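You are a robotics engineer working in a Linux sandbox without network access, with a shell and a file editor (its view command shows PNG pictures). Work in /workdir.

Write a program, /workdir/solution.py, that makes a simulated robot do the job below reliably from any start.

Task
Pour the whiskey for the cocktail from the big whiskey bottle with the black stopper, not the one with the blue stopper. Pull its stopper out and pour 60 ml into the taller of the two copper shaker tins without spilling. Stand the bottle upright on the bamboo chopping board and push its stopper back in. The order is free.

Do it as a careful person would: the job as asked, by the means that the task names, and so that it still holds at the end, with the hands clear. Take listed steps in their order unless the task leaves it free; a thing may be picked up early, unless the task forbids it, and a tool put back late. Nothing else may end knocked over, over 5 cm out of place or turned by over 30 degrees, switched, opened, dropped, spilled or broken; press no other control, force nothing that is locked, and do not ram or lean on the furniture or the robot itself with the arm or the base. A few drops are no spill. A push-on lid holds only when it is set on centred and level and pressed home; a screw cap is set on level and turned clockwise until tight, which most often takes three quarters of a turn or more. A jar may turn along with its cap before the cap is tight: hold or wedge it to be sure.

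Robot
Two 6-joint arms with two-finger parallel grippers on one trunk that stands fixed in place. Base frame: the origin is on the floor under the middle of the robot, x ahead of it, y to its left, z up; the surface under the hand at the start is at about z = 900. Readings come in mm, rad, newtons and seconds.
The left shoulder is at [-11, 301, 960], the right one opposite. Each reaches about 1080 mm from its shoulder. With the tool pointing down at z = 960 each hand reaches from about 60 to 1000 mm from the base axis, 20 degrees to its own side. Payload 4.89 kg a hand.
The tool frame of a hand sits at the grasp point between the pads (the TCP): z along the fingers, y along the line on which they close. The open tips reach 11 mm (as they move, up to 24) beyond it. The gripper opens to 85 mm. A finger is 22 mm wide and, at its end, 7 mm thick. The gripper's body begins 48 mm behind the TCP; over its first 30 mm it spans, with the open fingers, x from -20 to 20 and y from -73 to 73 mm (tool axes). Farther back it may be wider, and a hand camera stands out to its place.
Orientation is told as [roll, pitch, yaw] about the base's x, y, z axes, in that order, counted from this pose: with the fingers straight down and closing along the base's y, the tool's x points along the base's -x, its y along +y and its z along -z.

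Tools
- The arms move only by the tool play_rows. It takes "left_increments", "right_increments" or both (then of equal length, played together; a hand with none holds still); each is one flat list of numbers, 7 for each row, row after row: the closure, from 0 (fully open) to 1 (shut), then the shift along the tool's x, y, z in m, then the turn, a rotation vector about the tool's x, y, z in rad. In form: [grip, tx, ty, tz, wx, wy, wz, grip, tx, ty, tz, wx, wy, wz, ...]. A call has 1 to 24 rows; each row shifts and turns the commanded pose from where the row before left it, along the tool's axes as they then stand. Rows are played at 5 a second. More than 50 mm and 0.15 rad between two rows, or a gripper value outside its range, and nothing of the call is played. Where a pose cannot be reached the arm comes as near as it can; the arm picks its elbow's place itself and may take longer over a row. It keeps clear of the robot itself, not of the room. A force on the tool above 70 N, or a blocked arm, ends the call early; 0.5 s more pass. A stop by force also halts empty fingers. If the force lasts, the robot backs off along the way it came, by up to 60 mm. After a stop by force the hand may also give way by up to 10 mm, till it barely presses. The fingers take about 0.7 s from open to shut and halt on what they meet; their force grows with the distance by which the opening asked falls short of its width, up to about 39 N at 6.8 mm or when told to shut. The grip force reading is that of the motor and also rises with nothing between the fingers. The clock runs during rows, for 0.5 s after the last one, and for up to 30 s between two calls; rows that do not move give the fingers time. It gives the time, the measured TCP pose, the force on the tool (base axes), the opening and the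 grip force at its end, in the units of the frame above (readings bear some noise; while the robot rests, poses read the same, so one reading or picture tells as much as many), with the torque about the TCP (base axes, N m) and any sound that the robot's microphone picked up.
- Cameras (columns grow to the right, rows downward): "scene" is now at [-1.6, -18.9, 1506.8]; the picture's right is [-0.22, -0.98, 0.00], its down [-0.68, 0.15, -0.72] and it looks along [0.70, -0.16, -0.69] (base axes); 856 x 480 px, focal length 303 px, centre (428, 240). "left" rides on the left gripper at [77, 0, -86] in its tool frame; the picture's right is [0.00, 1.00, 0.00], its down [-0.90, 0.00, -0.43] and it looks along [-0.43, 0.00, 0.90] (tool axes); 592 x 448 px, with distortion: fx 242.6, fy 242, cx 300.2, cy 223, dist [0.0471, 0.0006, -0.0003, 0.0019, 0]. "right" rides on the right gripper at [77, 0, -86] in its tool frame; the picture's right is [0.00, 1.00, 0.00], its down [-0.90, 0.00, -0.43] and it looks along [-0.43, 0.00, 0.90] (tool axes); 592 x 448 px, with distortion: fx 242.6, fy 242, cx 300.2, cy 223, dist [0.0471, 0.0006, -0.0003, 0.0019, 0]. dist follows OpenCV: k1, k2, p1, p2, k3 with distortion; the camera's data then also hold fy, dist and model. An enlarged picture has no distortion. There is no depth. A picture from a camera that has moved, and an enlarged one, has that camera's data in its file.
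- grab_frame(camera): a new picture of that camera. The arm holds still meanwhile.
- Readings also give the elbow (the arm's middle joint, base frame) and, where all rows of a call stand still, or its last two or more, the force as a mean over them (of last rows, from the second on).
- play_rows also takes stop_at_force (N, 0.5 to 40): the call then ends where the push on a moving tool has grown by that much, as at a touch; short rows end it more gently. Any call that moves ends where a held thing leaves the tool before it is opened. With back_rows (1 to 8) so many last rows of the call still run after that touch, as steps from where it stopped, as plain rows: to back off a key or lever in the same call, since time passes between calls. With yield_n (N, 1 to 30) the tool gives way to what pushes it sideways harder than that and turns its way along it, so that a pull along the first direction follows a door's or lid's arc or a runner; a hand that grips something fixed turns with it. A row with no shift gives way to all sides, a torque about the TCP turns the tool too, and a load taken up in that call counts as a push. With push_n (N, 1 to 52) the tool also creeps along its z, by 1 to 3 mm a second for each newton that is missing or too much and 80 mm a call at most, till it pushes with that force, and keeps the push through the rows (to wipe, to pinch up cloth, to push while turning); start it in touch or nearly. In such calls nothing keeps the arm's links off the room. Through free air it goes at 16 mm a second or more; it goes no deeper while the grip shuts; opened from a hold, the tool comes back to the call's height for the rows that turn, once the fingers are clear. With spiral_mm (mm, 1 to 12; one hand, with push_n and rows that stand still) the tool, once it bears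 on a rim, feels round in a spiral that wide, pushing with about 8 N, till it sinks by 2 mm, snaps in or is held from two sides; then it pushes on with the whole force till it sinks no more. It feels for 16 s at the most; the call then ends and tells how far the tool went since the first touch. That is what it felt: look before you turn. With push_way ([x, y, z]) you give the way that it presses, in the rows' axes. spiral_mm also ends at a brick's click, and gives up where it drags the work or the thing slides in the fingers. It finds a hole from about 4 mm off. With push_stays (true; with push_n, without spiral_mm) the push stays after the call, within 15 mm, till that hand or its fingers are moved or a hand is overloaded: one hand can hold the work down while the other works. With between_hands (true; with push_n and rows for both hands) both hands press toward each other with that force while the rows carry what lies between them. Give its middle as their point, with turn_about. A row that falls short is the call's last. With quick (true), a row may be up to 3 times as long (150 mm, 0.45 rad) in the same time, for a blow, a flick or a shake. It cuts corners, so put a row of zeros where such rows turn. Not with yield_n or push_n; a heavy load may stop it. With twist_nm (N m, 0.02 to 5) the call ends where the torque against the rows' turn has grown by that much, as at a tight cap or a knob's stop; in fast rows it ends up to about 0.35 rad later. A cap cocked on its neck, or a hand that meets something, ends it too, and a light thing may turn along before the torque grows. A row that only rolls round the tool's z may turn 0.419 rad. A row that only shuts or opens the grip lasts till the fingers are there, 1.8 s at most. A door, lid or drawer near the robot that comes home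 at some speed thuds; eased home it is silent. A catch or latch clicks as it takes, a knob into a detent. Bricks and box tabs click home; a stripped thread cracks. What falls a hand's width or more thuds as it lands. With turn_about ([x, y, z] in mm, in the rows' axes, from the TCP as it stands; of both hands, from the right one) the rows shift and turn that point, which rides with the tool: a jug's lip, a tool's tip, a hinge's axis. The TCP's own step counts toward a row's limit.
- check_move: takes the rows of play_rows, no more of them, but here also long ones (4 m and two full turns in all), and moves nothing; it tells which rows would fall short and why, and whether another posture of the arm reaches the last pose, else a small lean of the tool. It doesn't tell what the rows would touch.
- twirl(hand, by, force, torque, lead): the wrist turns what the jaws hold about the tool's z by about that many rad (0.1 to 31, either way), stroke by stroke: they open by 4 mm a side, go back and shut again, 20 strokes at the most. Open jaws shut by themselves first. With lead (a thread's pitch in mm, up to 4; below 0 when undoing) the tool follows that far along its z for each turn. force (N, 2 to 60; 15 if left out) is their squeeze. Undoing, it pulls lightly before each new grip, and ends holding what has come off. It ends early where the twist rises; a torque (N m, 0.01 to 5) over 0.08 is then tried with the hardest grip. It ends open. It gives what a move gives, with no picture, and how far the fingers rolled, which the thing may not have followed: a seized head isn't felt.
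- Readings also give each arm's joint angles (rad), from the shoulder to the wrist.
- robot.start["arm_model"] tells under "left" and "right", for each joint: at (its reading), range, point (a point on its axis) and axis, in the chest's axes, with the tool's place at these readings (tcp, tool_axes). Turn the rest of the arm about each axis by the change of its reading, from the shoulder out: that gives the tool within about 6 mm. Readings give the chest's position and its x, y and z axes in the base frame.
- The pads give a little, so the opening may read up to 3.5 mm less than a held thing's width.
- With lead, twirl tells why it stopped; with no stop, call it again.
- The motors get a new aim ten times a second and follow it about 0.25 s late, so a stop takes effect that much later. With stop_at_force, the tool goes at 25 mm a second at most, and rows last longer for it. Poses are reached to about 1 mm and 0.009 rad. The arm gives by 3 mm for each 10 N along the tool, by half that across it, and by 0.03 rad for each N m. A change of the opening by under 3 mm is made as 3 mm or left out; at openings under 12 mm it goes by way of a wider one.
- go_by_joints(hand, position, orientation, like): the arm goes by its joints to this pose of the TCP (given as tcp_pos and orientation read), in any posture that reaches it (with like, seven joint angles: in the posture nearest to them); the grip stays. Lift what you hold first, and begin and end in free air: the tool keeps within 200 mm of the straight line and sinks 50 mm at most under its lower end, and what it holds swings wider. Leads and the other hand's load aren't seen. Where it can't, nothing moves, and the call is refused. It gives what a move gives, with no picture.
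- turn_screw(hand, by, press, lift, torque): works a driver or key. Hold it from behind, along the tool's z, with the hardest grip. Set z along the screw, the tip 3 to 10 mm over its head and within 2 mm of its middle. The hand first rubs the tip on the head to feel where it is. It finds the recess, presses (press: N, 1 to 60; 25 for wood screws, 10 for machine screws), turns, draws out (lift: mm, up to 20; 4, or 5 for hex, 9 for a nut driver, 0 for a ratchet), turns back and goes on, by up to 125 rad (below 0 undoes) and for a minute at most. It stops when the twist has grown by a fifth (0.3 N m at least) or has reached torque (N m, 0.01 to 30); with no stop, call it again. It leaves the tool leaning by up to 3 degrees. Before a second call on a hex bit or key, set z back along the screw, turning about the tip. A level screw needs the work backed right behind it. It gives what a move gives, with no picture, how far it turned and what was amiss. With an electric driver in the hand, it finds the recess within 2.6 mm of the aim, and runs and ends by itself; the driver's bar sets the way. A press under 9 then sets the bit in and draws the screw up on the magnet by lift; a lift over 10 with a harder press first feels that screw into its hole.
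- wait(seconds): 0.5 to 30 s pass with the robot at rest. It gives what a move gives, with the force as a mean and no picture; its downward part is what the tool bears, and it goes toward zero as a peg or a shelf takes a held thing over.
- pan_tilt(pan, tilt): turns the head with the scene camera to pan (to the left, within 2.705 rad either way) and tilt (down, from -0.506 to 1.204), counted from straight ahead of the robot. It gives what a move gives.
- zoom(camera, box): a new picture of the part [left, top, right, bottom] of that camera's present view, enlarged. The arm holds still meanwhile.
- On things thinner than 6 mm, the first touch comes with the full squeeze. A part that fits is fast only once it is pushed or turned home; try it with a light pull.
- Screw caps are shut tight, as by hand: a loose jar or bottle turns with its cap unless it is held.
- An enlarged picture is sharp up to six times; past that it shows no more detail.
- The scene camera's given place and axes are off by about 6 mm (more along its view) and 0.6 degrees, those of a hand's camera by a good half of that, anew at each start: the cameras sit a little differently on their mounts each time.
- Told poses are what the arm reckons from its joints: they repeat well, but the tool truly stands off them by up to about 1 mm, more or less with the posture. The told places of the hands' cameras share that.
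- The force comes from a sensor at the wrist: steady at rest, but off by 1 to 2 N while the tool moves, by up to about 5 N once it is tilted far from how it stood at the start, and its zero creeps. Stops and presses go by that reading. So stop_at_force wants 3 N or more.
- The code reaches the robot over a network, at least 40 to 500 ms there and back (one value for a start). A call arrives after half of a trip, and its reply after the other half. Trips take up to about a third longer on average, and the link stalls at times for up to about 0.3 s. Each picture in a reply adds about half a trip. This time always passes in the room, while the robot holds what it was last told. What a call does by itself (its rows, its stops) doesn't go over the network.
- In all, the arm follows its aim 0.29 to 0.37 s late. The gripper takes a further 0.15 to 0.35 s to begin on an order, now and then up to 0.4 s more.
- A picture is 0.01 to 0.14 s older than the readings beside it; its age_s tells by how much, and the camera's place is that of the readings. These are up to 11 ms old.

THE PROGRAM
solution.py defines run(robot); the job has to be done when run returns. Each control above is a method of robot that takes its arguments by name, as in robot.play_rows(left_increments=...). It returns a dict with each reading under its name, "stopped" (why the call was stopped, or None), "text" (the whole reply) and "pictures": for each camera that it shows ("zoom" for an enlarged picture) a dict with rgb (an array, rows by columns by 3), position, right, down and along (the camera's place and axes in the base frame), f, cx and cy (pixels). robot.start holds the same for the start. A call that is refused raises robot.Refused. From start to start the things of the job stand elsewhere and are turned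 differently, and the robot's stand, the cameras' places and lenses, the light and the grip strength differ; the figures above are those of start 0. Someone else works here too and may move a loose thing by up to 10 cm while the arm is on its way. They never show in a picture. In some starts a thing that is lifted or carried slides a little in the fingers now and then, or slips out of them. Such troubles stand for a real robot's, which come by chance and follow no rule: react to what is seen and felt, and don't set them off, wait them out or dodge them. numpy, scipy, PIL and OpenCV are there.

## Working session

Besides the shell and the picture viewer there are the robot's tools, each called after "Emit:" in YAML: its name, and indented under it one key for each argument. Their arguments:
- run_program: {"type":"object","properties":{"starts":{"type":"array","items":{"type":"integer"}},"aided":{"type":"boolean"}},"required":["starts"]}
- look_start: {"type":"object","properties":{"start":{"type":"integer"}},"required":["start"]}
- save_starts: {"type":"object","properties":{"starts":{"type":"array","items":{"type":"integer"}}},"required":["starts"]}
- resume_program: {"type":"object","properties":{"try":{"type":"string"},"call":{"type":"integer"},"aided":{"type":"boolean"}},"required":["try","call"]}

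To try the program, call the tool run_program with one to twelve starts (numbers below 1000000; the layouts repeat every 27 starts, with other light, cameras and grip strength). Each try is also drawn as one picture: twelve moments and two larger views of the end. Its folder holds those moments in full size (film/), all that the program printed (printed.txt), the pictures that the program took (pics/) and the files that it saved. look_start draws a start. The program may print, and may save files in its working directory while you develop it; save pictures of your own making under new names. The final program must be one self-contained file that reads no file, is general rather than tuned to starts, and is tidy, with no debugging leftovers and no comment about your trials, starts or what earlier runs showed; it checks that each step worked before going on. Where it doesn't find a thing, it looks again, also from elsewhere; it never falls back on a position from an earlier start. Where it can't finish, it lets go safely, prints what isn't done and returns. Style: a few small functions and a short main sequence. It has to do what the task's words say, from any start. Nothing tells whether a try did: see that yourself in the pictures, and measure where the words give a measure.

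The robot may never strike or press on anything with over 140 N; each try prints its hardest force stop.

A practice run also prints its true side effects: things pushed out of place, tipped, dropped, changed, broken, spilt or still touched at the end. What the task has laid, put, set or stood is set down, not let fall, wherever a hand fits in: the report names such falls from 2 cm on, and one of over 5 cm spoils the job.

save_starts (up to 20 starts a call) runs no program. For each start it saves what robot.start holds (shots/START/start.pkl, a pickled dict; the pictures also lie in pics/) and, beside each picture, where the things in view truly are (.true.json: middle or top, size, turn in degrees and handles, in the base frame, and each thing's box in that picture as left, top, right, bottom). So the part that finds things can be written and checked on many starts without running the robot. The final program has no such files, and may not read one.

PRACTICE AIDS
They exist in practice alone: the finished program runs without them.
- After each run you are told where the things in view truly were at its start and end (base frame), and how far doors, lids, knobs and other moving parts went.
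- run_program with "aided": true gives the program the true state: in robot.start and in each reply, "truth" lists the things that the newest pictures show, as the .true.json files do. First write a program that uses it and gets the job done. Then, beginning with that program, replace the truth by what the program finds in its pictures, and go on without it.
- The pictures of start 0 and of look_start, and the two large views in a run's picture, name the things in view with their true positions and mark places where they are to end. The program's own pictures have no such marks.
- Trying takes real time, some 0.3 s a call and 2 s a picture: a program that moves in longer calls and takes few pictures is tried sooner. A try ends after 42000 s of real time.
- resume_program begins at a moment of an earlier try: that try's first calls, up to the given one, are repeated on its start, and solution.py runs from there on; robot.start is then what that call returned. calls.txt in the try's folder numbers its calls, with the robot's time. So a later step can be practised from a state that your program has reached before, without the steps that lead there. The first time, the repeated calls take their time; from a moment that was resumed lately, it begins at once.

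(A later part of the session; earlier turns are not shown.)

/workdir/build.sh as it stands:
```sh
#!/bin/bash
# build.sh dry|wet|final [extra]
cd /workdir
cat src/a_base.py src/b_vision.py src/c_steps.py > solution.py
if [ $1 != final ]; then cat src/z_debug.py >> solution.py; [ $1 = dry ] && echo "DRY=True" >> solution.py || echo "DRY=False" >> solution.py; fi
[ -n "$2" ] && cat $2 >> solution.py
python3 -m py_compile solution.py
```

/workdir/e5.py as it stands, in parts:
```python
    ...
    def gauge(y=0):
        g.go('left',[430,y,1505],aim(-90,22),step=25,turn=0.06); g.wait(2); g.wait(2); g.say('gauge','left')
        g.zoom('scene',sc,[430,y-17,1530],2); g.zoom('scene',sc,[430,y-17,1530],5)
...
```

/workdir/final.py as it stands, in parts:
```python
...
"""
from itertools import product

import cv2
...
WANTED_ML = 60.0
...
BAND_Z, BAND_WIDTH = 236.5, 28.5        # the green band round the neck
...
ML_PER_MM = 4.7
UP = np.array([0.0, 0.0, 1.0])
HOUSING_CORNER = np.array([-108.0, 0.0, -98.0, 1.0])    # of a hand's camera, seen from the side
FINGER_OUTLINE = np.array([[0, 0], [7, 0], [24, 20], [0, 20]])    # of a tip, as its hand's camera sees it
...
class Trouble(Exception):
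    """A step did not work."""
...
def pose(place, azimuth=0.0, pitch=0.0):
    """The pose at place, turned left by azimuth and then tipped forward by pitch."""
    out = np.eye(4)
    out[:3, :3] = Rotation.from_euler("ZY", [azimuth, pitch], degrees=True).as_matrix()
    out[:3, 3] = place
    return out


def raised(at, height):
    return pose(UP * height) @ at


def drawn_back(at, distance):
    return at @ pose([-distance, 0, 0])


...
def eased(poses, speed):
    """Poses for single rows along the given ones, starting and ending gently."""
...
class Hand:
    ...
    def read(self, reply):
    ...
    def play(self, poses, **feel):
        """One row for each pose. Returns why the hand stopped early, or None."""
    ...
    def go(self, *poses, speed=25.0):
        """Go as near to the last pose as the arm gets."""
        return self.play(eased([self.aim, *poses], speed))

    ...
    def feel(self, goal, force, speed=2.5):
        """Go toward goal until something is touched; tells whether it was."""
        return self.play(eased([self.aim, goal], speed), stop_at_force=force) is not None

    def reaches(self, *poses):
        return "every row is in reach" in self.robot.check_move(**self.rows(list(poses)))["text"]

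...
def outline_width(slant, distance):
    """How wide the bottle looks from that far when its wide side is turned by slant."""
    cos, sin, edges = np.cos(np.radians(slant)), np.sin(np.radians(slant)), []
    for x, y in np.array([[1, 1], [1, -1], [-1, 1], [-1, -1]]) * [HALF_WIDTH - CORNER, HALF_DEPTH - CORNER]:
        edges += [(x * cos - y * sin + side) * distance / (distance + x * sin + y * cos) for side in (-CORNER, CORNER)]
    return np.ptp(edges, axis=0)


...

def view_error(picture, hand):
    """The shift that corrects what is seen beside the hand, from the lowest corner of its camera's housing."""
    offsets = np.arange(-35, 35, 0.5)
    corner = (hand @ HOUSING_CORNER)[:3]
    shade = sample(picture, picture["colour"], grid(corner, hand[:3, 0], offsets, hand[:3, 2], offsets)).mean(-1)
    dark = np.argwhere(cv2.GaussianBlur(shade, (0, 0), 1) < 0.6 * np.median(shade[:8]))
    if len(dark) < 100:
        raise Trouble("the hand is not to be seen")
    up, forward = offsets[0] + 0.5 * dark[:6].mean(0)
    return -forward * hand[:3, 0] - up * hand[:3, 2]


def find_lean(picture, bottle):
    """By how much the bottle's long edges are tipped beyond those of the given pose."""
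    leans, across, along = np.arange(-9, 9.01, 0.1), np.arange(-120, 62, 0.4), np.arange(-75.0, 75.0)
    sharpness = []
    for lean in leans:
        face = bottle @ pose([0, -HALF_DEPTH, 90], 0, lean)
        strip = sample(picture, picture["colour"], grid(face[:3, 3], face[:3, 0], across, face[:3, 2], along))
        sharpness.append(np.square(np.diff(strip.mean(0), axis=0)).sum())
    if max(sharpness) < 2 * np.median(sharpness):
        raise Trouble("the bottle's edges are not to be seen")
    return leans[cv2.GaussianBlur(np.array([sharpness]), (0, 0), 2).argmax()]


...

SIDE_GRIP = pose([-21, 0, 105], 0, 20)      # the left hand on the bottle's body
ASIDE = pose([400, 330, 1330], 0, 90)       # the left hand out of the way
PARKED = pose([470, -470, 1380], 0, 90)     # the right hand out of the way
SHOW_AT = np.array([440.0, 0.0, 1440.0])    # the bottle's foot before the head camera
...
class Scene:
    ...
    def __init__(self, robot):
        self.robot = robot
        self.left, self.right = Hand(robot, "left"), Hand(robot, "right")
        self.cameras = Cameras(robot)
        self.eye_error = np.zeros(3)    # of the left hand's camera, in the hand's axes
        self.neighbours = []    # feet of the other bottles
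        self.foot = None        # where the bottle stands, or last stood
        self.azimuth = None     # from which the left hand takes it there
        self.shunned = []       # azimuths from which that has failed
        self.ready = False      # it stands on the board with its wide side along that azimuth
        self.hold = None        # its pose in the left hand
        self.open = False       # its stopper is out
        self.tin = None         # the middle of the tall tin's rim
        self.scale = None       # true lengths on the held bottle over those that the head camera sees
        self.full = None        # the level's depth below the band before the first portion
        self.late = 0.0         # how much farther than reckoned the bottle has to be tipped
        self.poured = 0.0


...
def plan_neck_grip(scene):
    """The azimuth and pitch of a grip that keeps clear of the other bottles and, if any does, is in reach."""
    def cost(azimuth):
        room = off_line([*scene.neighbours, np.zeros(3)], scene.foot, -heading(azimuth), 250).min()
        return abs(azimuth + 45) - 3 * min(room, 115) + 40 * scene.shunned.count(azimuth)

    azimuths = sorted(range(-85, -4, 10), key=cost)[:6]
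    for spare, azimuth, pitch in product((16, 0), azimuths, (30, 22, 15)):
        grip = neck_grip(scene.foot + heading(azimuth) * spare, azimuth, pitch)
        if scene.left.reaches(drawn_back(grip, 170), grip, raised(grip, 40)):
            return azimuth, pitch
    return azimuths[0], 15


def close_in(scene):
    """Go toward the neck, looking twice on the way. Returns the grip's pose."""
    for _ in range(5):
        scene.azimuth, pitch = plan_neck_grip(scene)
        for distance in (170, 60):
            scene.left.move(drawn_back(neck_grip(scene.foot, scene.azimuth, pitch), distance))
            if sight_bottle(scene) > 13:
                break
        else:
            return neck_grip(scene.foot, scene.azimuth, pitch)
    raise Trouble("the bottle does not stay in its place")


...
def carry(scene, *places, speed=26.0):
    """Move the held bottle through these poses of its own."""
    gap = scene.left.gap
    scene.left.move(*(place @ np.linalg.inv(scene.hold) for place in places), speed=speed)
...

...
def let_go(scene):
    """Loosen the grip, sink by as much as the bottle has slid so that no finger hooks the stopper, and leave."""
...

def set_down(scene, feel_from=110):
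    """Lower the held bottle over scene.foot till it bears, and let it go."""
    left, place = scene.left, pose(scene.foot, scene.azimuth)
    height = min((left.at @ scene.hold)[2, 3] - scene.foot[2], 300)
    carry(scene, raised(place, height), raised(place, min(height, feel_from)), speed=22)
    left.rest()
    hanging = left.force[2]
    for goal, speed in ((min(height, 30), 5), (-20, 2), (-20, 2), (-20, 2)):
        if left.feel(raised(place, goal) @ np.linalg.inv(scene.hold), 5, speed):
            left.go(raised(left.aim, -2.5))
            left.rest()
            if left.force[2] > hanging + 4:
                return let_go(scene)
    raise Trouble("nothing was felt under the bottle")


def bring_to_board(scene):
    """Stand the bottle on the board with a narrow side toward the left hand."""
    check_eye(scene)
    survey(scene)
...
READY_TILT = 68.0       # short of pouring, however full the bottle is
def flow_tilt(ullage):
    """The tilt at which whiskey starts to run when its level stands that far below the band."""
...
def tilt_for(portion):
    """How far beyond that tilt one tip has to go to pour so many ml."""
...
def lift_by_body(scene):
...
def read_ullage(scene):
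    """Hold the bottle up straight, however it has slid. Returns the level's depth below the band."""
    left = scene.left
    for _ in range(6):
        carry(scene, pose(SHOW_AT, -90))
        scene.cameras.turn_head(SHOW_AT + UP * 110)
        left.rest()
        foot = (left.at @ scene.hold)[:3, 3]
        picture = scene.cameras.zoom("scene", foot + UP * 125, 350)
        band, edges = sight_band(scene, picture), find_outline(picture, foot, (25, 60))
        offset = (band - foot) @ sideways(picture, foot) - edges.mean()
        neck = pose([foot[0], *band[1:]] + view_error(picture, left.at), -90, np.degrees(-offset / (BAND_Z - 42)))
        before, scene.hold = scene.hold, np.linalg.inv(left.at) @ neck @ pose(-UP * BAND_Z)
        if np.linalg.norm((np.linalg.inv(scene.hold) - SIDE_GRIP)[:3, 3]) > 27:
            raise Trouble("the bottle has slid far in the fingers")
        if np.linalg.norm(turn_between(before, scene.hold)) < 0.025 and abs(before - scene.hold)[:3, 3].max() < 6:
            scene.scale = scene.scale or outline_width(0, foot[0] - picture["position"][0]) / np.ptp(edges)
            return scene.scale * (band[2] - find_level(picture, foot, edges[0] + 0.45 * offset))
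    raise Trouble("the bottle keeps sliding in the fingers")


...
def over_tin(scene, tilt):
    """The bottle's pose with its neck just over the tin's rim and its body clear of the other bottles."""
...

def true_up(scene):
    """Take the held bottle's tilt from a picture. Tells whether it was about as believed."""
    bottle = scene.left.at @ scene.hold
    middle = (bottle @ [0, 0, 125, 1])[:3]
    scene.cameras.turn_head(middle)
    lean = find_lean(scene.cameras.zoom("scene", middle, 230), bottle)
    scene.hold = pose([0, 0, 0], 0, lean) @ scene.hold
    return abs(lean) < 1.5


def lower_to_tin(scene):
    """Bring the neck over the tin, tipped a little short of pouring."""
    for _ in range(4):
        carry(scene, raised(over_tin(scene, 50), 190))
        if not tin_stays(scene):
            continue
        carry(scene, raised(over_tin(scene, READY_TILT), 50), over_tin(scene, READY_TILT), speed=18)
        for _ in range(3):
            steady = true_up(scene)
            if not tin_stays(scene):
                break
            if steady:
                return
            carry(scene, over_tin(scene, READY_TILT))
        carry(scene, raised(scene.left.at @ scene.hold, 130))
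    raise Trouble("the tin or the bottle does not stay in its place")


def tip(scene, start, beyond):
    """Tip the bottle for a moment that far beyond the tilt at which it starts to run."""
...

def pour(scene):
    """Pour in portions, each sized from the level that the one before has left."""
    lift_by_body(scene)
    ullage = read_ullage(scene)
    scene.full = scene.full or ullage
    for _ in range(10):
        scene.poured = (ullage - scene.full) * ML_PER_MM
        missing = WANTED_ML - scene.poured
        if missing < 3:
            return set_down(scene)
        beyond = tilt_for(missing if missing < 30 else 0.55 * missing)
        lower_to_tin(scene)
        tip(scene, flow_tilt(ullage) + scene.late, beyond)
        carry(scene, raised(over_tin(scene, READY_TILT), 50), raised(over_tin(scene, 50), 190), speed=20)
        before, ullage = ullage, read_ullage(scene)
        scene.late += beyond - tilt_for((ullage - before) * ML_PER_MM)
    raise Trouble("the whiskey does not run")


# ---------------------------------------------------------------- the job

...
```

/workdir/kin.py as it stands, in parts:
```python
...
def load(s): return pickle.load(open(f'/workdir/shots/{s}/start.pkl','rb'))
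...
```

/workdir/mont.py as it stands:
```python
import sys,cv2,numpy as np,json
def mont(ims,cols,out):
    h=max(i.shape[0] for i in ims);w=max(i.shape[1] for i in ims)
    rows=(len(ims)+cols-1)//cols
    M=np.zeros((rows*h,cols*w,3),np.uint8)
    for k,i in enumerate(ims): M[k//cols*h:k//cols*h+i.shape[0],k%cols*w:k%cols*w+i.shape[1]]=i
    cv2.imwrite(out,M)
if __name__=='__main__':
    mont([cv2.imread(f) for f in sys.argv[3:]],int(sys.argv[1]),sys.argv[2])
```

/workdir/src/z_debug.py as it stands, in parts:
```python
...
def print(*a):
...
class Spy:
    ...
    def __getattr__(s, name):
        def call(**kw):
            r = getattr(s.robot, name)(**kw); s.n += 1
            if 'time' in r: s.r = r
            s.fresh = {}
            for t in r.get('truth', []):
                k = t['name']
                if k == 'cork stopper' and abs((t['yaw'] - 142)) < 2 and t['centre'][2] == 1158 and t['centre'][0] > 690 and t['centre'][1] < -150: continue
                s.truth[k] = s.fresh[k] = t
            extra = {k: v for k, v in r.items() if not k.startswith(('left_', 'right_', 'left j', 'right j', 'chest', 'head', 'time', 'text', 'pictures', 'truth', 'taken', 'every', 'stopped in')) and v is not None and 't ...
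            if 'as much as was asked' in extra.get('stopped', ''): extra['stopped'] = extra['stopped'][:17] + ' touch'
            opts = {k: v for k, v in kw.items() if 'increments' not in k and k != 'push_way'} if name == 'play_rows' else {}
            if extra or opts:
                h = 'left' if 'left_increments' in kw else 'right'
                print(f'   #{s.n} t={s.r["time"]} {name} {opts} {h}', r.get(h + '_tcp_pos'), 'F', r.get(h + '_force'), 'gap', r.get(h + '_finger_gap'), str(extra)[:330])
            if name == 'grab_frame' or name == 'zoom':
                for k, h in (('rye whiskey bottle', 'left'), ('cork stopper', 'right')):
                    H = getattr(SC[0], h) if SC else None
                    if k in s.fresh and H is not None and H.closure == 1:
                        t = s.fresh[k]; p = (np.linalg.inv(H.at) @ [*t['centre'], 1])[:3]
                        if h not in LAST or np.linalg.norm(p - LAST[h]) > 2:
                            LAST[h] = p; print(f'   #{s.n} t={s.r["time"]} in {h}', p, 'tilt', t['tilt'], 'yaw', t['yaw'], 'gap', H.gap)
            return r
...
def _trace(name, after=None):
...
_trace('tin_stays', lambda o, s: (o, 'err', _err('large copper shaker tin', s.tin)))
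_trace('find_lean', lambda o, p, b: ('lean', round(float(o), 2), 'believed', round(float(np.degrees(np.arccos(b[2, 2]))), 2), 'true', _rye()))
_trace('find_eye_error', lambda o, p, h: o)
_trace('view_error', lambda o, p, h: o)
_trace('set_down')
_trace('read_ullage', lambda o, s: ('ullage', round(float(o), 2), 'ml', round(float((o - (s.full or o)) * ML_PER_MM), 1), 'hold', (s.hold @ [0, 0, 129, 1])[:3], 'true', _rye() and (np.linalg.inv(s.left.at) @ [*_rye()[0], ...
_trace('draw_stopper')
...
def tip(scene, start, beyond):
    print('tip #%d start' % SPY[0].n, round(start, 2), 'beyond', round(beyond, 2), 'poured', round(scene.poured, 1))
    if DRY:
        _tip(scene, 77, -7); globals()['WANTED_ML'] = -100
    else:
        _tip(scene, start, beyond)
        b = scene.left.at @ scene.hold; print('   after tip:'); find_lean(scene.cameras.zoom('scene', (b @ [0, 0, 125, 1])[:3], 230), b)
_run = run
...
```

View /workdir/runs/037_start200/film.png

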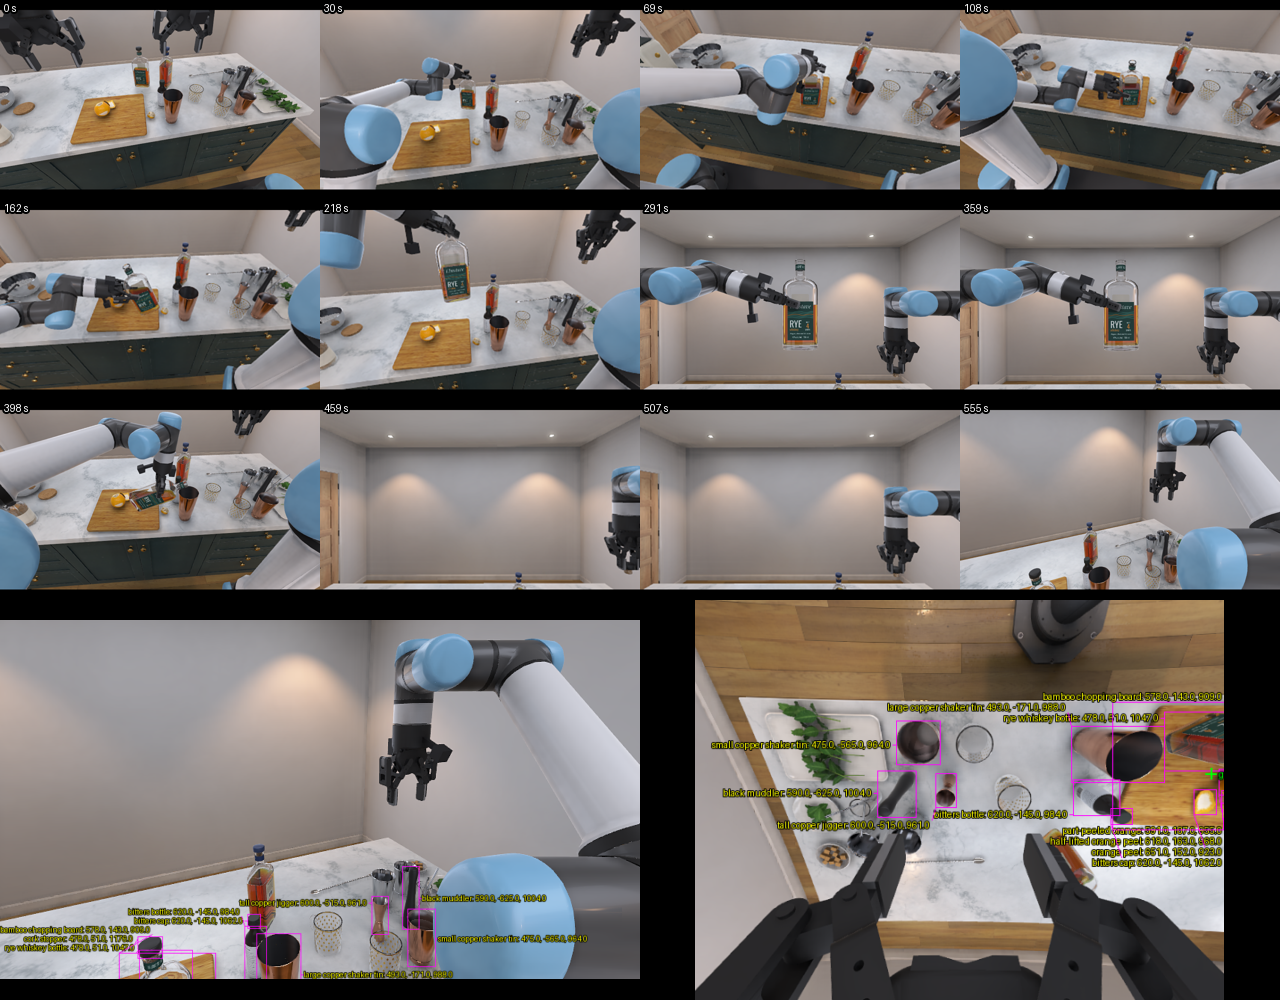

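```bash
cd /workdir && ls runs/037_start200/pics | grep png | sed -n 12,50p | tr '\n' ' '; sed -n 60,125p runs/037_start200/calls.txt | awk '{printf "%s:%s:%s ", $1,$2,$4}'; cat runs/036_start125/log.txt | cut -c1-250 | sed -n 20,70p
```

```text
023_left.png 024_zoom.png 036_scene.png 038_zoom.png 041_zoom.png 043_zoom.png 046_scene.png 065_left.png 066_zoom.png 080_right.png 082_right.png 087_scene.png 088_zoom.png 091_scene.png 093_zoom.png 096_scene.png 098_zoom.png 100_right.png 104_scene.png 105_zoom.png 125_left.png 126_zoom.png 133_left.png 136_left.png 138_scene.png 139_zoom.png 143_left.png 144_zoom.png 147_left.png 148_zoom.png 151_left.png 152_zoom.png 161_scene.png 163_zoom.png 165_zoom.png 167_zoom.png 169_scene.png 185_left.png 186_zoom.png 60:103.6:play_rows 61:108.3:play_rows 62:109.6:play_rows 63:109.7:grab_frame 64:112.1:play_rows 65:112.2:grab_frame 66:114.3:play_rows 67:116.8:play_rows 68:118.2:pan_tilt 69:118.3:grab_frame 70:118.6:zoom 71:122.4:play_rows 72:123.8:pan_tilt 73:123.9:grab_frame 74:125.2:wait 75:125.3:zoom 76:126.7:play_rows 77:127.8:pan_tilt 78:128.0:grab_frame 79:129.2:wait 80:129.3:zoom 81:133.3:play_rows 82:133.4:grab_frame 83:136.7:play_rows 84:138.4:pan_tilt 85:138.6:grab_frame 86:138.8:zoom 87:141.7:play_rows 88:142.8:play_rows 89:145.5:play_rows 90:150.0:play_rows 91:151.1:wait 92:156.7:play_rows 93:162.2:play_rows 94:164.4:play_rows 95:167.6:play_rows 96:168.8:play_rows 97:170.0:wait 98:172.7:play_rows 99:174.4:play_rows 100:175.9:play_rows 101:177.8:play_rows 102:179.6:play_rows 103:179.7:grab_frame 104:180.2:zoom 105:181.6:play_rows 106:182.7:play_rows 107:184.6:play_rows 108:190.1:play_rows 109:191.4:play_rows 110:191.5:grab_frame 111:193.7:play_rows 112:193.9:grab_frame 113:195.2:pan_tilt 114:195.3:grab_frame 115:195.6:zoom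 116:197.3:play_rows 117:197.4:check_move 118:201.5:play_rows 119:201.7:grab_frame 120:201.9:zoom 121:202.2:check_move 122:203.5:play_rows 123:203.6:grab_frame 124:203.9:zoom 125:205.9:play_rows    #69 t=86.0 play_rows {'stop_at_force': 5} left [484.3, 61.7, 1023.2] F [-0.4, -1.9, 2.0] gap 85.1 {}
   shut left 58.9 [-2.5  0.3  3.7]
   #72 t=95.9 play_rows {'stop_at_force': 6} right [492.7, 43.6, 1195.5] F [-0.9, -0.3, 0.0] gap 85.1 {}
   shut right 34.6 [-0.7 -0.1  0. ]
   #74 t=102.1 play_rows {} right [492.5, 43.4, 1241.1] F [-0.3, 0.1, -0.4] gap 34.6 {'heard': 'pop'}
draw_stopper #1-75 t=107.0 
   #77 t=108.3 in left [17.8 -2.4 32. ] tilt 1 yaw 112.0 gap 58.9
   #77 t=108.3 in right [19.3 -0.3  6.4] tilt 6 yaw 172.0 gap 34.6
tin_stays #78-79 t=110.8 (True, 'err', array([-1.5, -3. ]))
   #83 t=117.8 in left [22.1 -1.8 16.1] tilt 0 yaw 114.0 gap 58.2
   #87 t=123.9 in left [25.2 -1.5 14.7] tilt 4 yaw 88.0 gap 57.3
      outline [-64.8  46.5] 111.3
view_error #89-89 t=125.4 [-0.   3.4  2.6]
      outline [-56.5  53.7] 110.2
view_error #94-94 t=129.7 [-0.   2.6  2.1]
read_ullage #84-94 t=129.7 ('ullage', 121.78, 'ml', 0.0, 'hold', array([27.5,  0.5, 21.1]), 'true', array([24.3, -1.2, 14.6]))
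tin_stays #95-96 t=134.0 (True, 'err', array([-1., -3.]))
   #99 t=139.0 in left [25.6 -0.5 18.2] tilt 37 yaw 90.0 gap 57.0
Trouble: the bottle's edges are not to be seen
   shut left 57.0 [-0.2 -0.3 -9.5]
   #105 t=154.5 play_rows {'stop_at_force': 5} left [478.7, 70.9, 1063.4] F [-0.2, -2.1, -7.8] gap 57.0 {}
   #106 t=157.7 play_rows {'stop_at_force': 5} left [479.0, 70.5, 1045.3] F [-1.1, -1.1, -6.1] gap 57.0 {'stopped': 'stopped in row 13 touch'}
set_down #102-112 t=168.1 
sight_bottle #113-115 t=170.1 (2.1, 'err', array([-0. ,  1.2]), ([496.0, 41.0, 1047.0], 121.0, 0))
locate_bottle #112-115 t=170.1 ('err', array([-0. ,  1.2]))
   #117 t=176.9 play_rows {'stop_at_force': 5} left [485.7, 61.2, 1019.4] F [-0.6, -1.7, 1.9] gap 85.1 {}
   shut left 57.0 [-1.2 -1.6  2.9]
   #120 t=180.8 in left [11.7 -0.6 34.9] tilt 0 yaw 121.0 gap 57.0
tin_stays #121-122 t=183.4 (True, 'err', array([-1., -3.]))
   #126 t=189.9 in left [14.3 -0.9 30.4] tilt 1 yaw 120.0 gap 57.0
      outline [-63.3  46.6] 110.0
view_error #132-132 t=197.2 [-0.   3.4  3. ]
read_ullage #127-132 t=197.2 ('ullage', 121.61, 'ml', -0.8, 'hold', array([16.3,  0.6, 37.3]), 'true', array([14.2, -0.8, 29.8]))
tin_stays #133-134 t=201.2 (True, 'err', array([-1., -3.]))
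find_lean #138-138 t=206.3 ('lean', 0.4, 'believed', 67.74, 'true', ([487.0, -96.0, 1082.0], 90.0, 68))
tin_stays #138-139 t=206.3 (True, 'err', array([-1., -2.]))
tip #139 start 85.58 beyond 4.38 poured -0.8
   #144 t=221.2 in left [18.6 -1.1 25.7] tilt 0 yaw 90.0 gap 57.0
      outline [-60.8  49.2] 110.0
view_error #146-146 t=222.7 [0.  3.  2.9]
read_ullage #141-146 t=222.7 ('ullage', 121.83, 'ml', 0.2, 'hold', array([21.1,  0.2, 32.7]), 'true', array([18.8, -0.9, 25.7]))
   #149 t=233.6 play_rows {'stop_at_force': 5} left [479.4, 68.5, 1053.5] F [-0.1, -2.0, -7.8] gap 57.0 {}
   #150 t=237.3 play_rows {'stop_at_force': 5} left [479.5, 68.3, 1029.7] F [-0.4, -2.5, -5.7] gap 57.0 {'stopped': 'stopped in row 15 touch'}
set_down #146-156 t=247.7 
sight_bottle #157-159 t=249.7 (6.6, 'err', array([-0.1,  1.4]), ([491.0, 45.0, 1047.0], 119.0, 0))
locate_bottle #156-159 t=249.7 ('err', array([-0.1,  1.4]))
   #161 t=256.6 play_rows {'stop_at_force': 5} left [479.9, 64.7, 1022.5] F [-0.3, -2.1, 2.0] gap 85.1 {}
   shut left 57.0 [-0.6 -1.7  2.9]
   #164 t=260.5 in left [12.9  0.  31.7] tilt 0 yaw 120.0 gap 57.0
measure_cork #162-166 t=265.8 ('tip', array([35. ,  0. ,  7.1]), 'middle', array([18.5,  0. ,  7.3]), 'tilt', 0.5, 'true', (array([17.8, -0.4,  6.8]), 22))
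   #169 t=274.8 play_rows {'stop_at_force': 5} right [485.2, 52.3, 1210.9] F [-0.4, 0.2, 1.4] gap 34.6 {'stopped': 'stopped in row 14 touch'}
```

```bash
cd /workdir && python3 mont.py 3 m.png runs/037_start200/pics/{088_zoom,093_zoom,098_zoom,104_scene,105_zoom,126_zoom}.png runs/037_start200/film/04_162s.png runs/037_start200/pics/{125_left,139_zoom}.png
```

```text
(no output)
```

View /workdir/m.png

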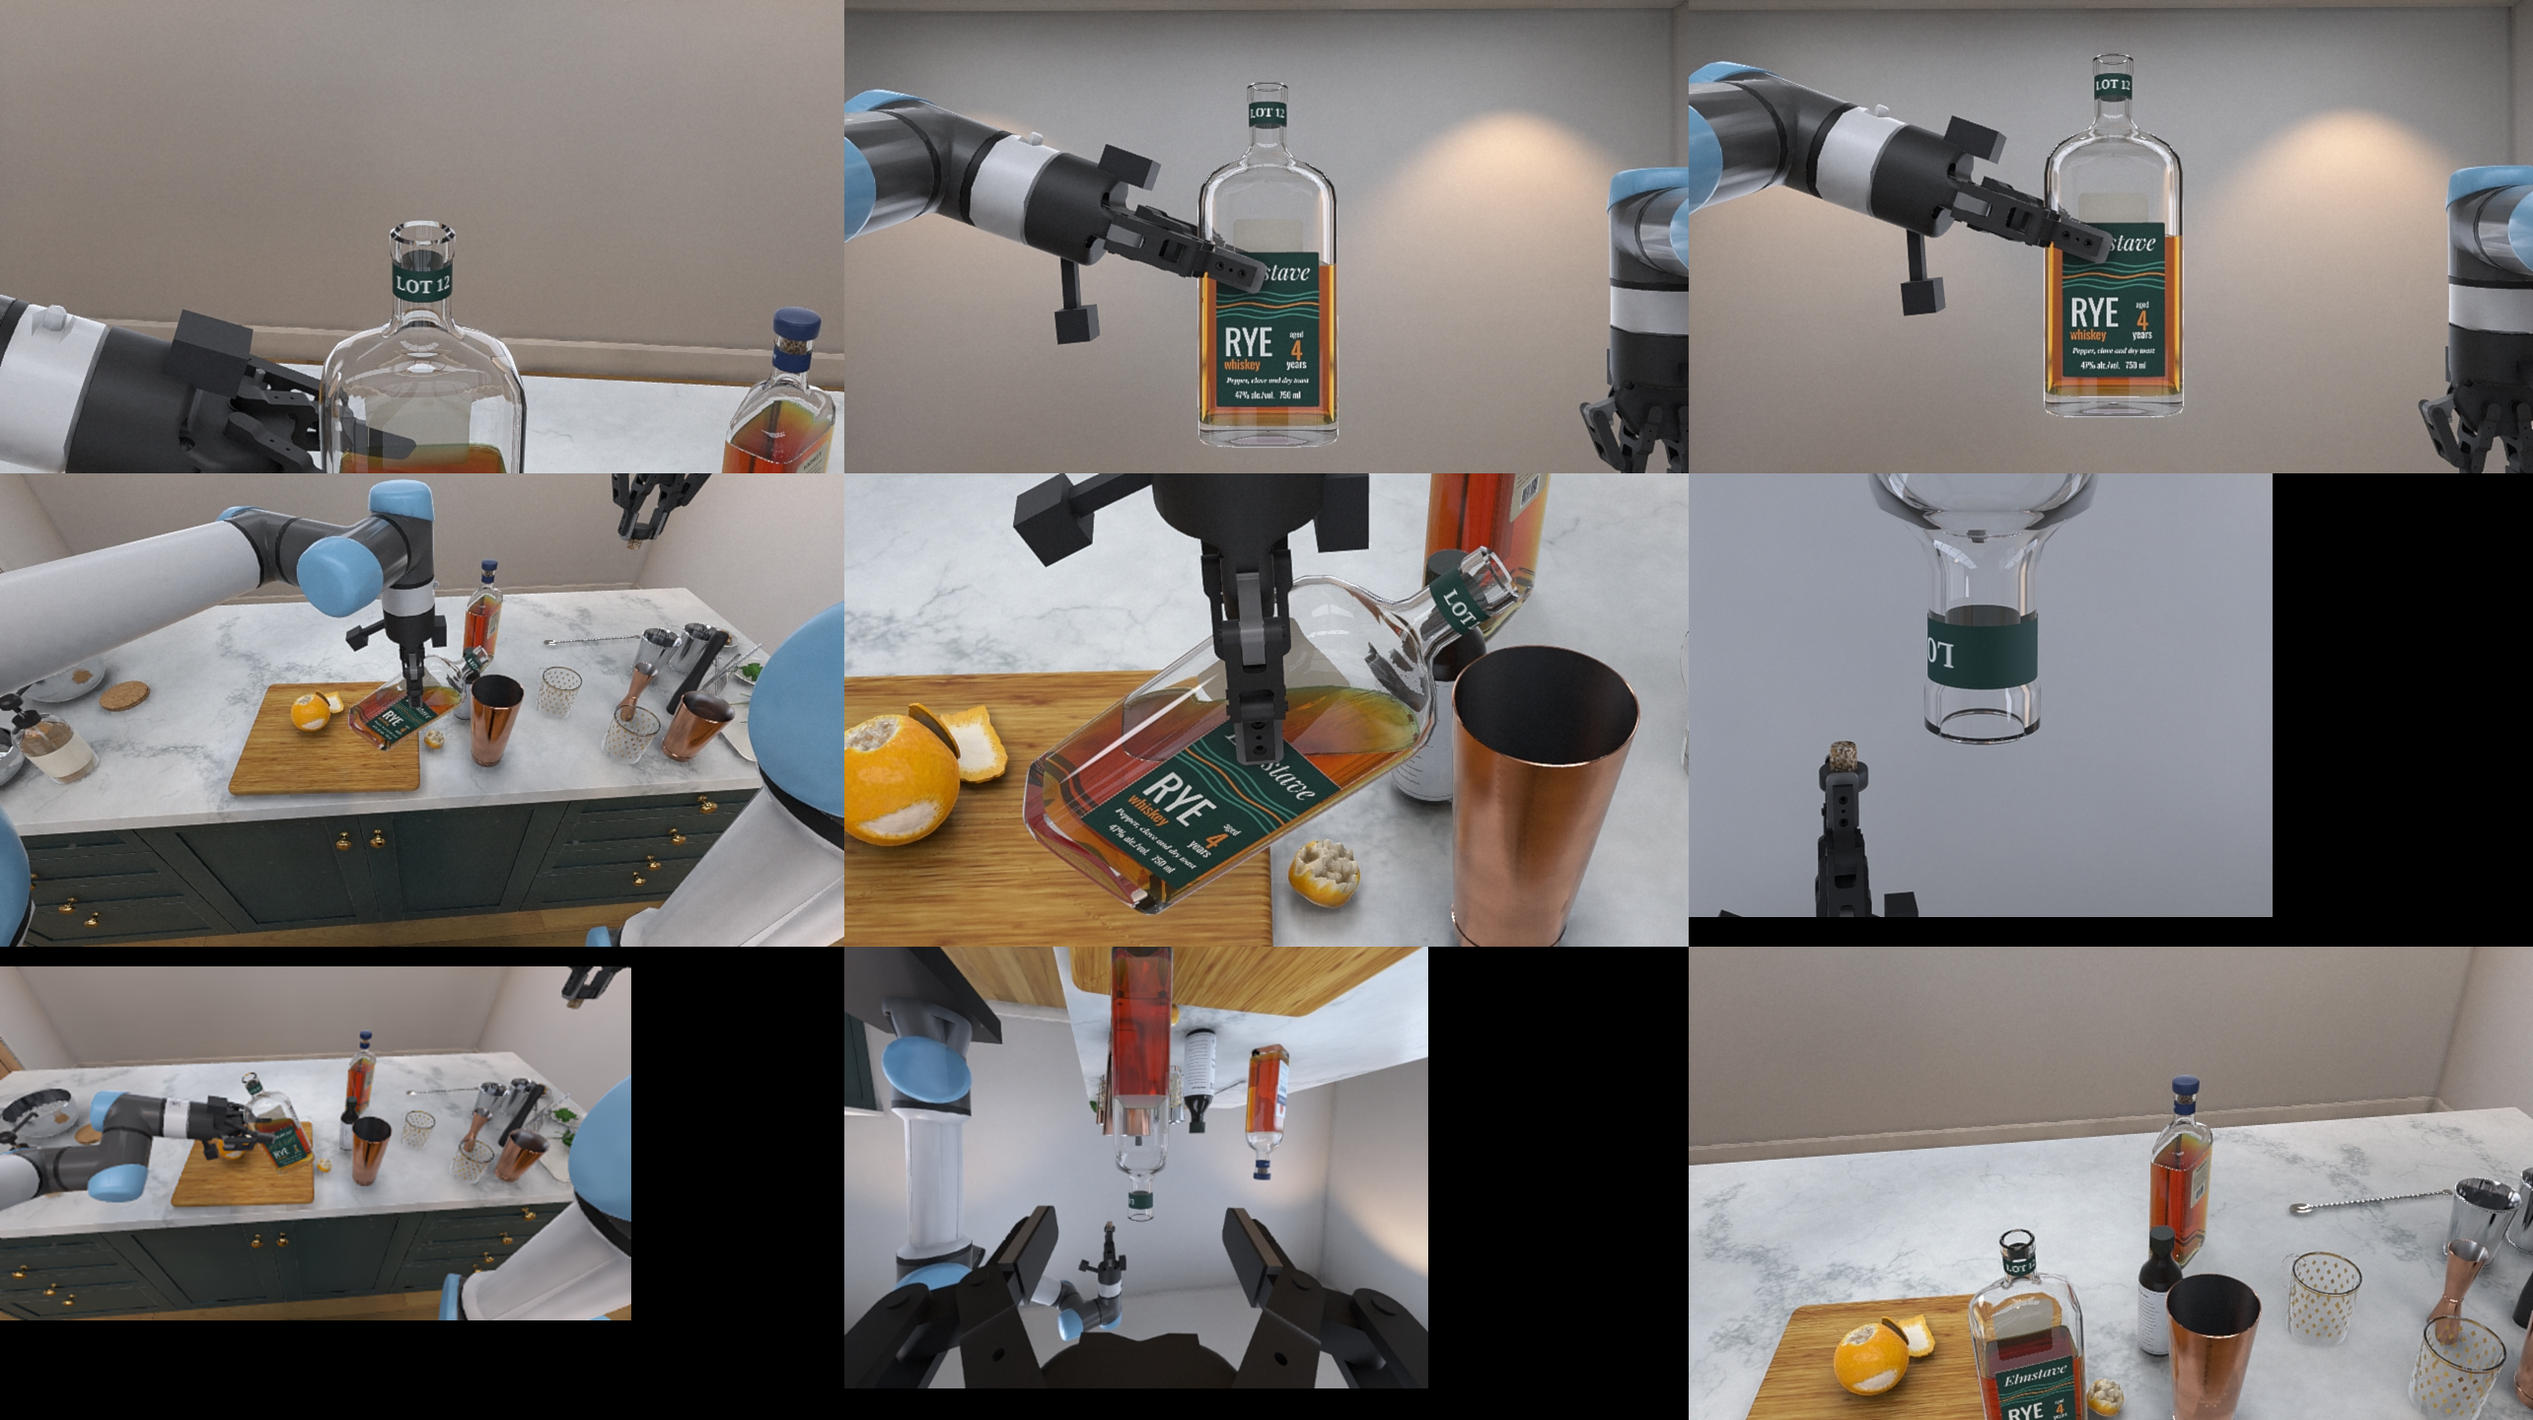

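```bash
cd /workdir && cat > sc.py <<'EOF'
import glob,re,numpy as np,json
import final as S
E=[]
for d in sorted(glob.glob('runs/03[3568]_*/log.txt')+glob.glob('runs/02[1237]*/log.txt')):
    w=None
    for l in open(d):
        if l.startswith('      outline'): w=float(l.split()[-1])
        m=re.match(r"read_ullage.*'hold', array\(\[(.*?)\]\), 'true', array\(\[(.*?)\]\)",l)
        if m and w:
            h,t=[np.array([float(x) for x in g.split(',')]) for g in m.groups()]
            sc=S.outline_width(0,440-20)/w
            B=S.pose([0,0,0],0,-20)[:3,:3]
            band=h+B[:,2]*(236.5-129); c=S.HOUSING_CORNER[:3]
            h2=c+(band-c)*sc-B[:,2]*(236.5-129)
            E.append([*((h-t)@B)[[0,2]],*((h2-t)@B)[[0,2]],sc])
E=np.array(E); np.set_printoptions(precision=2,suppress=True)
print(len(E)); print('mean',E.mean(0)); print('sd',E.std(0)); print('min',E.min(0)); print('max',E.max(0))
EOF
python3 sc.py; python3 - <<'EOF'
import json
print(json.load(open('/workdir/runs/037_start200/pics/093_zoom.json')))
EOF
```

```text
151
mean [0.47 2.46 1.06 3.17 1.  ]
sd [2.91 3.53 0.96 1.1  0.02]
min [-4.2  -3.33 -1.17  0.17  0.97]
max [6.56 9.77 4.66 6.1  1.03]
{'position': [10.1, 0.0, 1580.1], 'right': [0.0005, -1.0, 0.0], 'down': [0.0003, 0.0, -1.0], 'along': [1.0, 0.0005, 0.0003], 'f': 591.1, 'cx': 432.6, 'cy': 222.5, 'age_s': 0.024}
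```

```bash
cd /workdir && cp -r src src_v1 && cp final.py final_v1.py && python3 - <<'EOF'
import re
def sub(f,a,b):
    s=open(f).read(); assert s.count(a)==1,(f,a,s.count(a)); open(f,'w').write(s.replace(a,b))
A,B,C='src/a_base.py','src/b_vision.py','src/c_steps.py'
sub(A,'from itertools import product\n','from contextlib import suppress\nfrom itertools import product\n')
sub(A,'[-108.0, 0.0, -98.0, 1.0]','[-108.0, 0.0, -101.0, 1.0]')
sub(A,'''        return self.play(eased([self.aim, goal], speed), stop_at_force=force) is not None
''','''        start = self.aim
        stopped = self.play(eased([start, goal], speed), stop_at_force=force)
        if stopped and "arm was blocked" in stopped:
            self.go(start, speed=8)
            raise Trouble(f"the {self.side} arm met something")
        return stopped is not None
''')
sub(B,'''def view_error(picture, hand):
    """The shift that corrects what is seen beside the hand, from the lowest corner of its camera's housing."""
''','''def true_place(picture, hand, seen, scale):
    """Where a point seen beside the hand truly is, reckoned from the lowest corner of its camera's housing."""
''')
sub(B,'''    return -forward * hand[:3, 0] - up * hand[:3, 2]
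''','''    return corner + (seen - corner - forward * hand[:3, 0] - up * hand[:3, 2]) * scale
''')
sub(B,'''def find_lean(picture, bottle):
    """By how much the bottle's long edges are tipped beyond those of the given pose."""
    leans, across, along = np.arange(-9, 9.01, 0.1), np.arange(-120, 62, 0.4), np.arange(-75.0, 75.0)
''','''def find_lean(picture, bottle, most):
    """By how much the bottle's long edges are tipped beyond those of the given pose."""
    leans, across, along = np.linspace(-most, most, 181), np.arange(-120, 62, 0.4), np.arange(-75.0, 75.0)
''')
sub(C,'''SIDE_GRIP = pose([-21, 0, 105], 0, 20)      # the left hand on the bottle's body
''','''SIDE_PITCH = 20.0                           # any flatter, and the wrist comes down toward the counter
SIDE_GRIP = pose([-21, 0, 105], 0, SIDE_PITCH)      # the left hand on the bottle's body
''')
sub(C,'''        self.poured = 0.0
''','''        self.beyond = None      # the tip whose yield has not been read yet
        self.poured = 0.0
''')
sub(C,"if scene.left.reaches(drawn_back(grip, 170), grip, raised(grip, 40)):","if scene.left.reaches(drawn_back(grip, 170 + 2 * spare), grip, raised(grip, 40)):")
sub(C,'''def set_down(scene, feel_from=110):
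    """Lower the held bottle over scene.foot till it bears, and let it go."""
    left, place = scene.left, pose(scene.foot, scene.azimuth)
''','''def turn_in_fingers(scene):
    """How far the bottle has tipped forward in the grip on its body."""
    return SIDE_PITCH - np.degrees(np.arcsin(scene.hold[2, 0]))


def set_down(scene, feel_from=110):
    """Lower the held bottle over scene.foot till it bears, and let it go."""
    left, place = scene.left, pose(scene.foot, scene.azimuth)
    if scene.ready:     # the hand goes no flatter than it gripped
        scene.hold = pose([0, 0, 0], 0, -max(turn_in_fingers(scene), 0)) @ scene.hold
''')
sub(C,'''    for _ in range(6):
        carry(scene, pose(SHOW_AT, -90))''','''    for _ in range(3):
        carry(scene, pose(SHOW_AT, -90))''')
sub(C,'''        neck = pose([foot[0], *band[1:]] + view_error(picture, left.at), -90, np.degrees(-offset / (BAND_Z - 42)))
        before, scene.hold = scene.hold, np.linalg.inv(left.at) @ neck @ pose(-UP * BAND_Z)
        if np.linalg.norm((np.linalg.inv(scene.hold) - SIDE_GRIP)[:3, 3]) > 27:
            raise Trouble("the bottle has slid far in the fingers")
''','''        scale = scene.scale or outline_width(0, foot[0] - picture["position"][0]) / np.ptp(edges)
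        neck = pose(true_place(picture, left.at, [foot[0], *band[1:]], scale), -90, np.degrees(-offset / (BAND_Z - 42)))
        before, scene.hold = scene.hold, np.linalg.inv(left.at) @ neck @ pose(-UP * BAND_Z)
''')
sub(C,'''            scene.scale = scene.scale or outline_width(0, foot[0] - picture["position"][0]) / np.ptp(edges)
            return scene.scale * (band[2]''','''            scene.scale = scale
            return scale * (band[2]''')
sub(C,'''def true_up(scene):
    """Take the held bottle's tilt from a picture. Tells whether it was about as believed."""''','''def check_grip(scene):
    """A bottle that has slid far would swing or fall when tipped."""
    forward, _, upward = (np.linalg.inv(scene.hold) - SIDE_GRIP)[:3, 3]
    if forward < -11 or abs(upward) > 15 or abs(turn_in_fingers(scene)) > 6:
        raise Trouble("the bottle has slid far in the fingers")


def true_up(scene, most=9):
    """Take the held bottle's tilt from a picture. Tells whether it was about as believed."""''')
sub(C,'middle, 230), bottle)','middle, 230), bottle, most)')
sub(C,'''    for _ in range(4):
        carry(scene, raised(over_tin(scene, 50), 190))
''','''    check_grip(scene)
    for _ in range(4):
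        carry(scene, raised(over_tin(scene, 50), 190))
''')
sub(C,'''            steady = true_up(scene)
''','''            steady = true_up(scene)
            check_grip(scene)
''')
s=open(C).read()
i,j=s.index('def pour(scene):'),s.index('# ---------------------------------------------------------------- the job')
s=s[:i]+'''def gauge(scene):
    """Read how much has been poured, and learn from what the last tip gave. Returns the level's depth."""
    ullage = read_ullage(scene)
    scene.full = scene.full or ullage
    before, scene.poured = scene.poured, (ullage - scene.full) * ML_PER_MM
    if scene.beyond:
        scene.late += scene.beyond - tilt_for(scene.poured - before)
    scene.beyond = None
    return ullage


def pour(scene):
    """Pour in portions, each sized from the level that the one before has left."""
    lift_by_body(scene)
    for _ in range(10):
        ullage = gauge(scene)
        missing = WANTED_ML - scene.poured
        if missing < 3:
            return set_down(scene)
        lower_to_tin(scene)
        scene.beyond = tilt_for(missing if missing < 30 else 0.55 * missing)
        tip(scene, flow_tilt(ullage) + scene.late, scene.beyond)
        carry(scene, raised(over_tin(scene, READY_TILT), 50), raised(over_tin(scene, 50), 190), speed=20)
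    raise Trouble("the whiskey does not run")


'''+s[j:]
open(C,'w').write(s)
sub(C,'''        return let_go(scene)
    set_down(scene, feel_from=300)
''','''        return let_go(scene)
    if scene.ready and offset[2] > 40:      # it may have swung in the fingers
        with suppress(Trouble):
            carry(scene, pose(SHOW_AT, -90))
            true_up(scene, most=40)
    set_down(scene, feel_from=300)
''')
sub(C,'''    for _ in range(5):
        try:''','''    for _ in range(3 if step is recover else 12):
        try:''')
sub('src/z_debug.py',"_trace('view_error', lambda o, p, h: o)\n","")
sub('src/z_debug.py',"lambda o, p, b: ('lean'","lambda o, p, b, m: ('lean'")
sub('src/z_debug.py',"230), b)","230), b, 9)")
sub('src/z_debug.py',"'hold', (s.hold @ [0, 0, 129, 1])[:3],","'grip', (np.linalg.inv(s.hold) - SIDE_GRIP)[[0, 2], 3], round(float(turn_in_fingers(s)), 1), 'hold', (s.hold @ [0, 0, 129, 1])[:3],")
sub('src/z_debug.py',"    if DRY:\n","    if DRY:\n        scene.beyond = None\n")
sub('src/z_debug.py',"            if 'as much as was asked'","            if 'leant' in r.get('text', ''): print('Trouble LEANT', s.n)\n            if 'as much as was asked'")
EOF
./build.sh wet; diff -r src_v1 src | head -200
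```

```text
diff -r src_v1/a_base.py src/a_base.py
10a11
> from contextlib import suppress
32c33
< HOUSING_CORNER = np.array([-108.0, 0.0, -98.0, 1.0])    # of a hand's camera, seen from the side
---
> HOUSING_CORNER = np.array([-108.0, 0.0, -101.0, 1.0])    # of a hand's camera, seen from the side
133c134,139
<         return self.play(eased([self.aim, goal], speed), stop_at_force=force) is not None
---
>         start = self.aim
>         stopped = self.play(eased([start, goal], speed), stop_at_force=force)
>         if stopped and "arm was blocked" in stopped:
>             self.go(start, speed=8)
>             raise Trouble(f"the {self.side} arm met something")
>         return stopped is not None
diff -r src_v1/b_vision.py src/b_vision.py
182,183c182,183
< def view_error(picture, hand):
<     """The shift that corrects what is seen beside the hand, from the lowest corner of its camera's housing."""
---
> def true_place(picture, hand, seen, scale):
>     """Where a point seen beside the hand truly is, reckoned from the lowest corner of its camera's housing."""
191c191
<     return -forward * hand[:3, 0] - up * hand[:3, 2]
---
>     return corner + (seen - corner - forward * hand[:3, 0] - up * hand[:3, 2]) * scale
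194c194
< def find_lean(picture, bottle):
---
> def find_lean(picture, bottle, most):
196c196
<     leans, across, along = np.arange(-9, 9.01, 0.1), np.arange(-120, 62, 0.4), np.arange(-75.0, 75.0)
---
>     leans, across, along = np.linspace(-most, most, 181), np.arange(-120, 62, 0.4), np.arange(-75.0, 75.0)
diff -r src_v1/c_steps.py src/c_steps.py
3c3,4
< SIDE_GRIP = pose([-21, 0, 105], 0, 20)      # the left hand on the bottle's body
---
> SIDE_PITCH = 20.0                           # any flatter, and the wrist comes down toward the counter
> SIDE_GRIP = pose([-21, 0, 105], 0, SIDE_PITCH)      # the left hand on the bottle's body
28a30
>         self.beyond = None      # the tip whose yield has not been read yet
100c102
<         if scene.left.reaches(drawn_back(grip, 170), grip, raised(grip, 40)):
---
>         if scene.left.reaches(drawn_back(grip, 170 + 2 * spare), grip, raised(grip, 40)):
206a209,213
> def turn_in_fingers(scene):
>     """How far the bottle has tipped forward in the grip on its body."""
>     return SIDE_PITCH - np.degrees(np.arcsin(scene.hold[2, 0]))
> 
> 
209a217,218
>     if scene.ready:     # the hand goes no flatter than it gripped
>         scene.hold = pose([0, 0, 0], 0, -max(turn_in_fingers(scene), 0)) @ scene.hold
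394c403
<     for _ in range(6):
---
>     for _ in range(3):
402c411,412
<         neck = pose([foot[0], *band[1:]] + view_error(picture, left.at), -90, np.degrees(-offset / (BAND_Z - 42)))
---
>         scale = scene.scale or outline_width(0, foot[0] - picture["position"][0]) / np.ptp(edges)
>         neck = pose(true_place(picture, left.at, [foot[0], *band[1:]], scale), -90, np.degrees(-offset / (BAND_Z - 42)))
404,405d413
<         if np.linalg.norm((np.linalg.inv(scene.hold) - SIDE_GRIP)[:3, 3]) > 27:
<             raise Trouble("the bottle has slid far in the fingers")
407,408c415,416
<             scene.scale = scene.scale or outline_width(0, foot[0] - picture["position"][0]) / np.ptp(edges)
<             return scene.scale * (band[2] - find_level(picture, foot, edges[0] + 0.45 * offset))
---
>             scene.scale = scale
>             return scale * (band[2] - find_level(picture, foot, edges[0] + 0.45 * offset))
440c448,455
< def true_up(scene):
---
> def check_grip(scene):
>     """A bottle that has slid far would swing or fall when tipped."""
>     forward, _, upward = (np.linalg.inv(scene.hold) - SIDE_GRIP)[:3, 3]
>     if forward < -11 or abs(upward) > 15 or abs(turn_in_fingers(scene)) > 6:
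>         raise Trouble("the bottle has slid far in the fingers")
> 
> 
> def true_up(scene, most=9):
445c460
<     lean = find_lean(scene.cameras.zoom("scene", middle, 230), bottle)
---
>     lean = find_lean(scene.cameras.zoom("scene", middle, 230), bottle, most)
451a467
>     check_grip(scene)
458a475
>             check_grip(scene)
476a494,504
> def gauge(scene):
>     """Read how much has been poured, and learn from what the last tip gave. Returns the level's depth."""
>     ullage = read_ullage(scene)
>     scene.full = scene.full or ullage
>     before, scene.poured = scene.poured, (ullage - scene.full) * ML_PER_MM
>     if scene.beyond:
>         scene.late += scene.beyond - tilt_for(scene.poured - before)
>     scene.beyond = None
>     return ullage
> 
> 
480,481d507
<     ullage = read_ullage(scene)
<     scene.full = scene.full or ullage
483c509
<         scene.poured = (ullage - scene.full) * ML_PER_MM
---
>         ullage = gauge(scene)
487d512
<         beyond = tilt_for(missing if missing < 30 else 0.55 * missing)
489c514,515
<         tip(scene, flow_tilt(ullage) + scene.late, beyond)
---
>         scene.beyond = tilt_for(missing if missing < 30 else 0.55 * missing)
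>         tip(scene, flow_tilt(ullage) + scene.late, scene.beyond)
491,492d516
<         before, ullage = ullage, read_ullage(scene)
<         scene.late += beyond - tilt_for((ullage - before) * ML_PER_MM)
518a543,546
>     if scene.ready and offset[2] > 40:      # it may have swung in the fingers
>         with suppress(Trouble):
>             carry(scene, pose(SHOW_AT, -90))
>             true_up(scene, most=40)
536c564
<     for _ in range(5):
---
>     for _ in range(3 if step is recover else 12):
diff -r src_v1/z_debug.py src/z_debug.py
23a24
>             if 'leant' in r.get('text', ''): print('Trouble LEANT', s.n)
65c66
< _trace('find_lean', lambda o, p, b: ('lean', round(float(o), 2), 'believed', round(float(np.degrees(np.arccos(b[2, 2]))), 2), 'true', _rye()))
---
> _trace('find_lean', lambda o, p, b, m: ('lean', round(float(o), 2), 'believed', round(float(np.degrees(np.arccos(b[2, 2]))), 2), 'true', _rye()))
67d67
< _trace('view_error', lambda o, p, h: o)
69c69
< _trace('read_ullage', lambda o, s: ('ullage', round(float(o), 2), 'ml', round(float((o - (s.full or o)) * ML_PER_MM), 1), 'hold', (s.hold @ [0, 0, 129, 1])[:3], 'true', _rye() and (np.linalg.inv(s.left.at) @ [*_rye()[0], 1])[:3]))
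---
> _trace('read_ullage', lambda o, s: ('ullage', round(float(o), 2), 'ml', round(float((o - (s.full or o)) * ML_PER_MM), 1), 'grip', (np.linalg.inv(s.hold) - SIDE_GRIP)[[0, 2], 3], round(float(turn_in_fingers(s)), 1), 'hold', (s.hold @ [0, 0, 129, 1])[:3], 'true', _rye() and (np.linalg.inv(s.left.at) @ [*_rye()[0], 1])[:3]))
83a84
>         scene.beyond = None
87c88
<         b = scene.left.at @ scene.hold; print('   after tip:'); find_lean(scene.cameras.zoom('scene', (b @ [0, 0, 125, 1])[:3], 230), b)
---
>         b = scene.left.at @ scene.hold; print('   after tip:'); find_lean(scene.cameras.zoom('scene', (b @ [0, 0, 125, 1])[:3], 230), b, 9)
```

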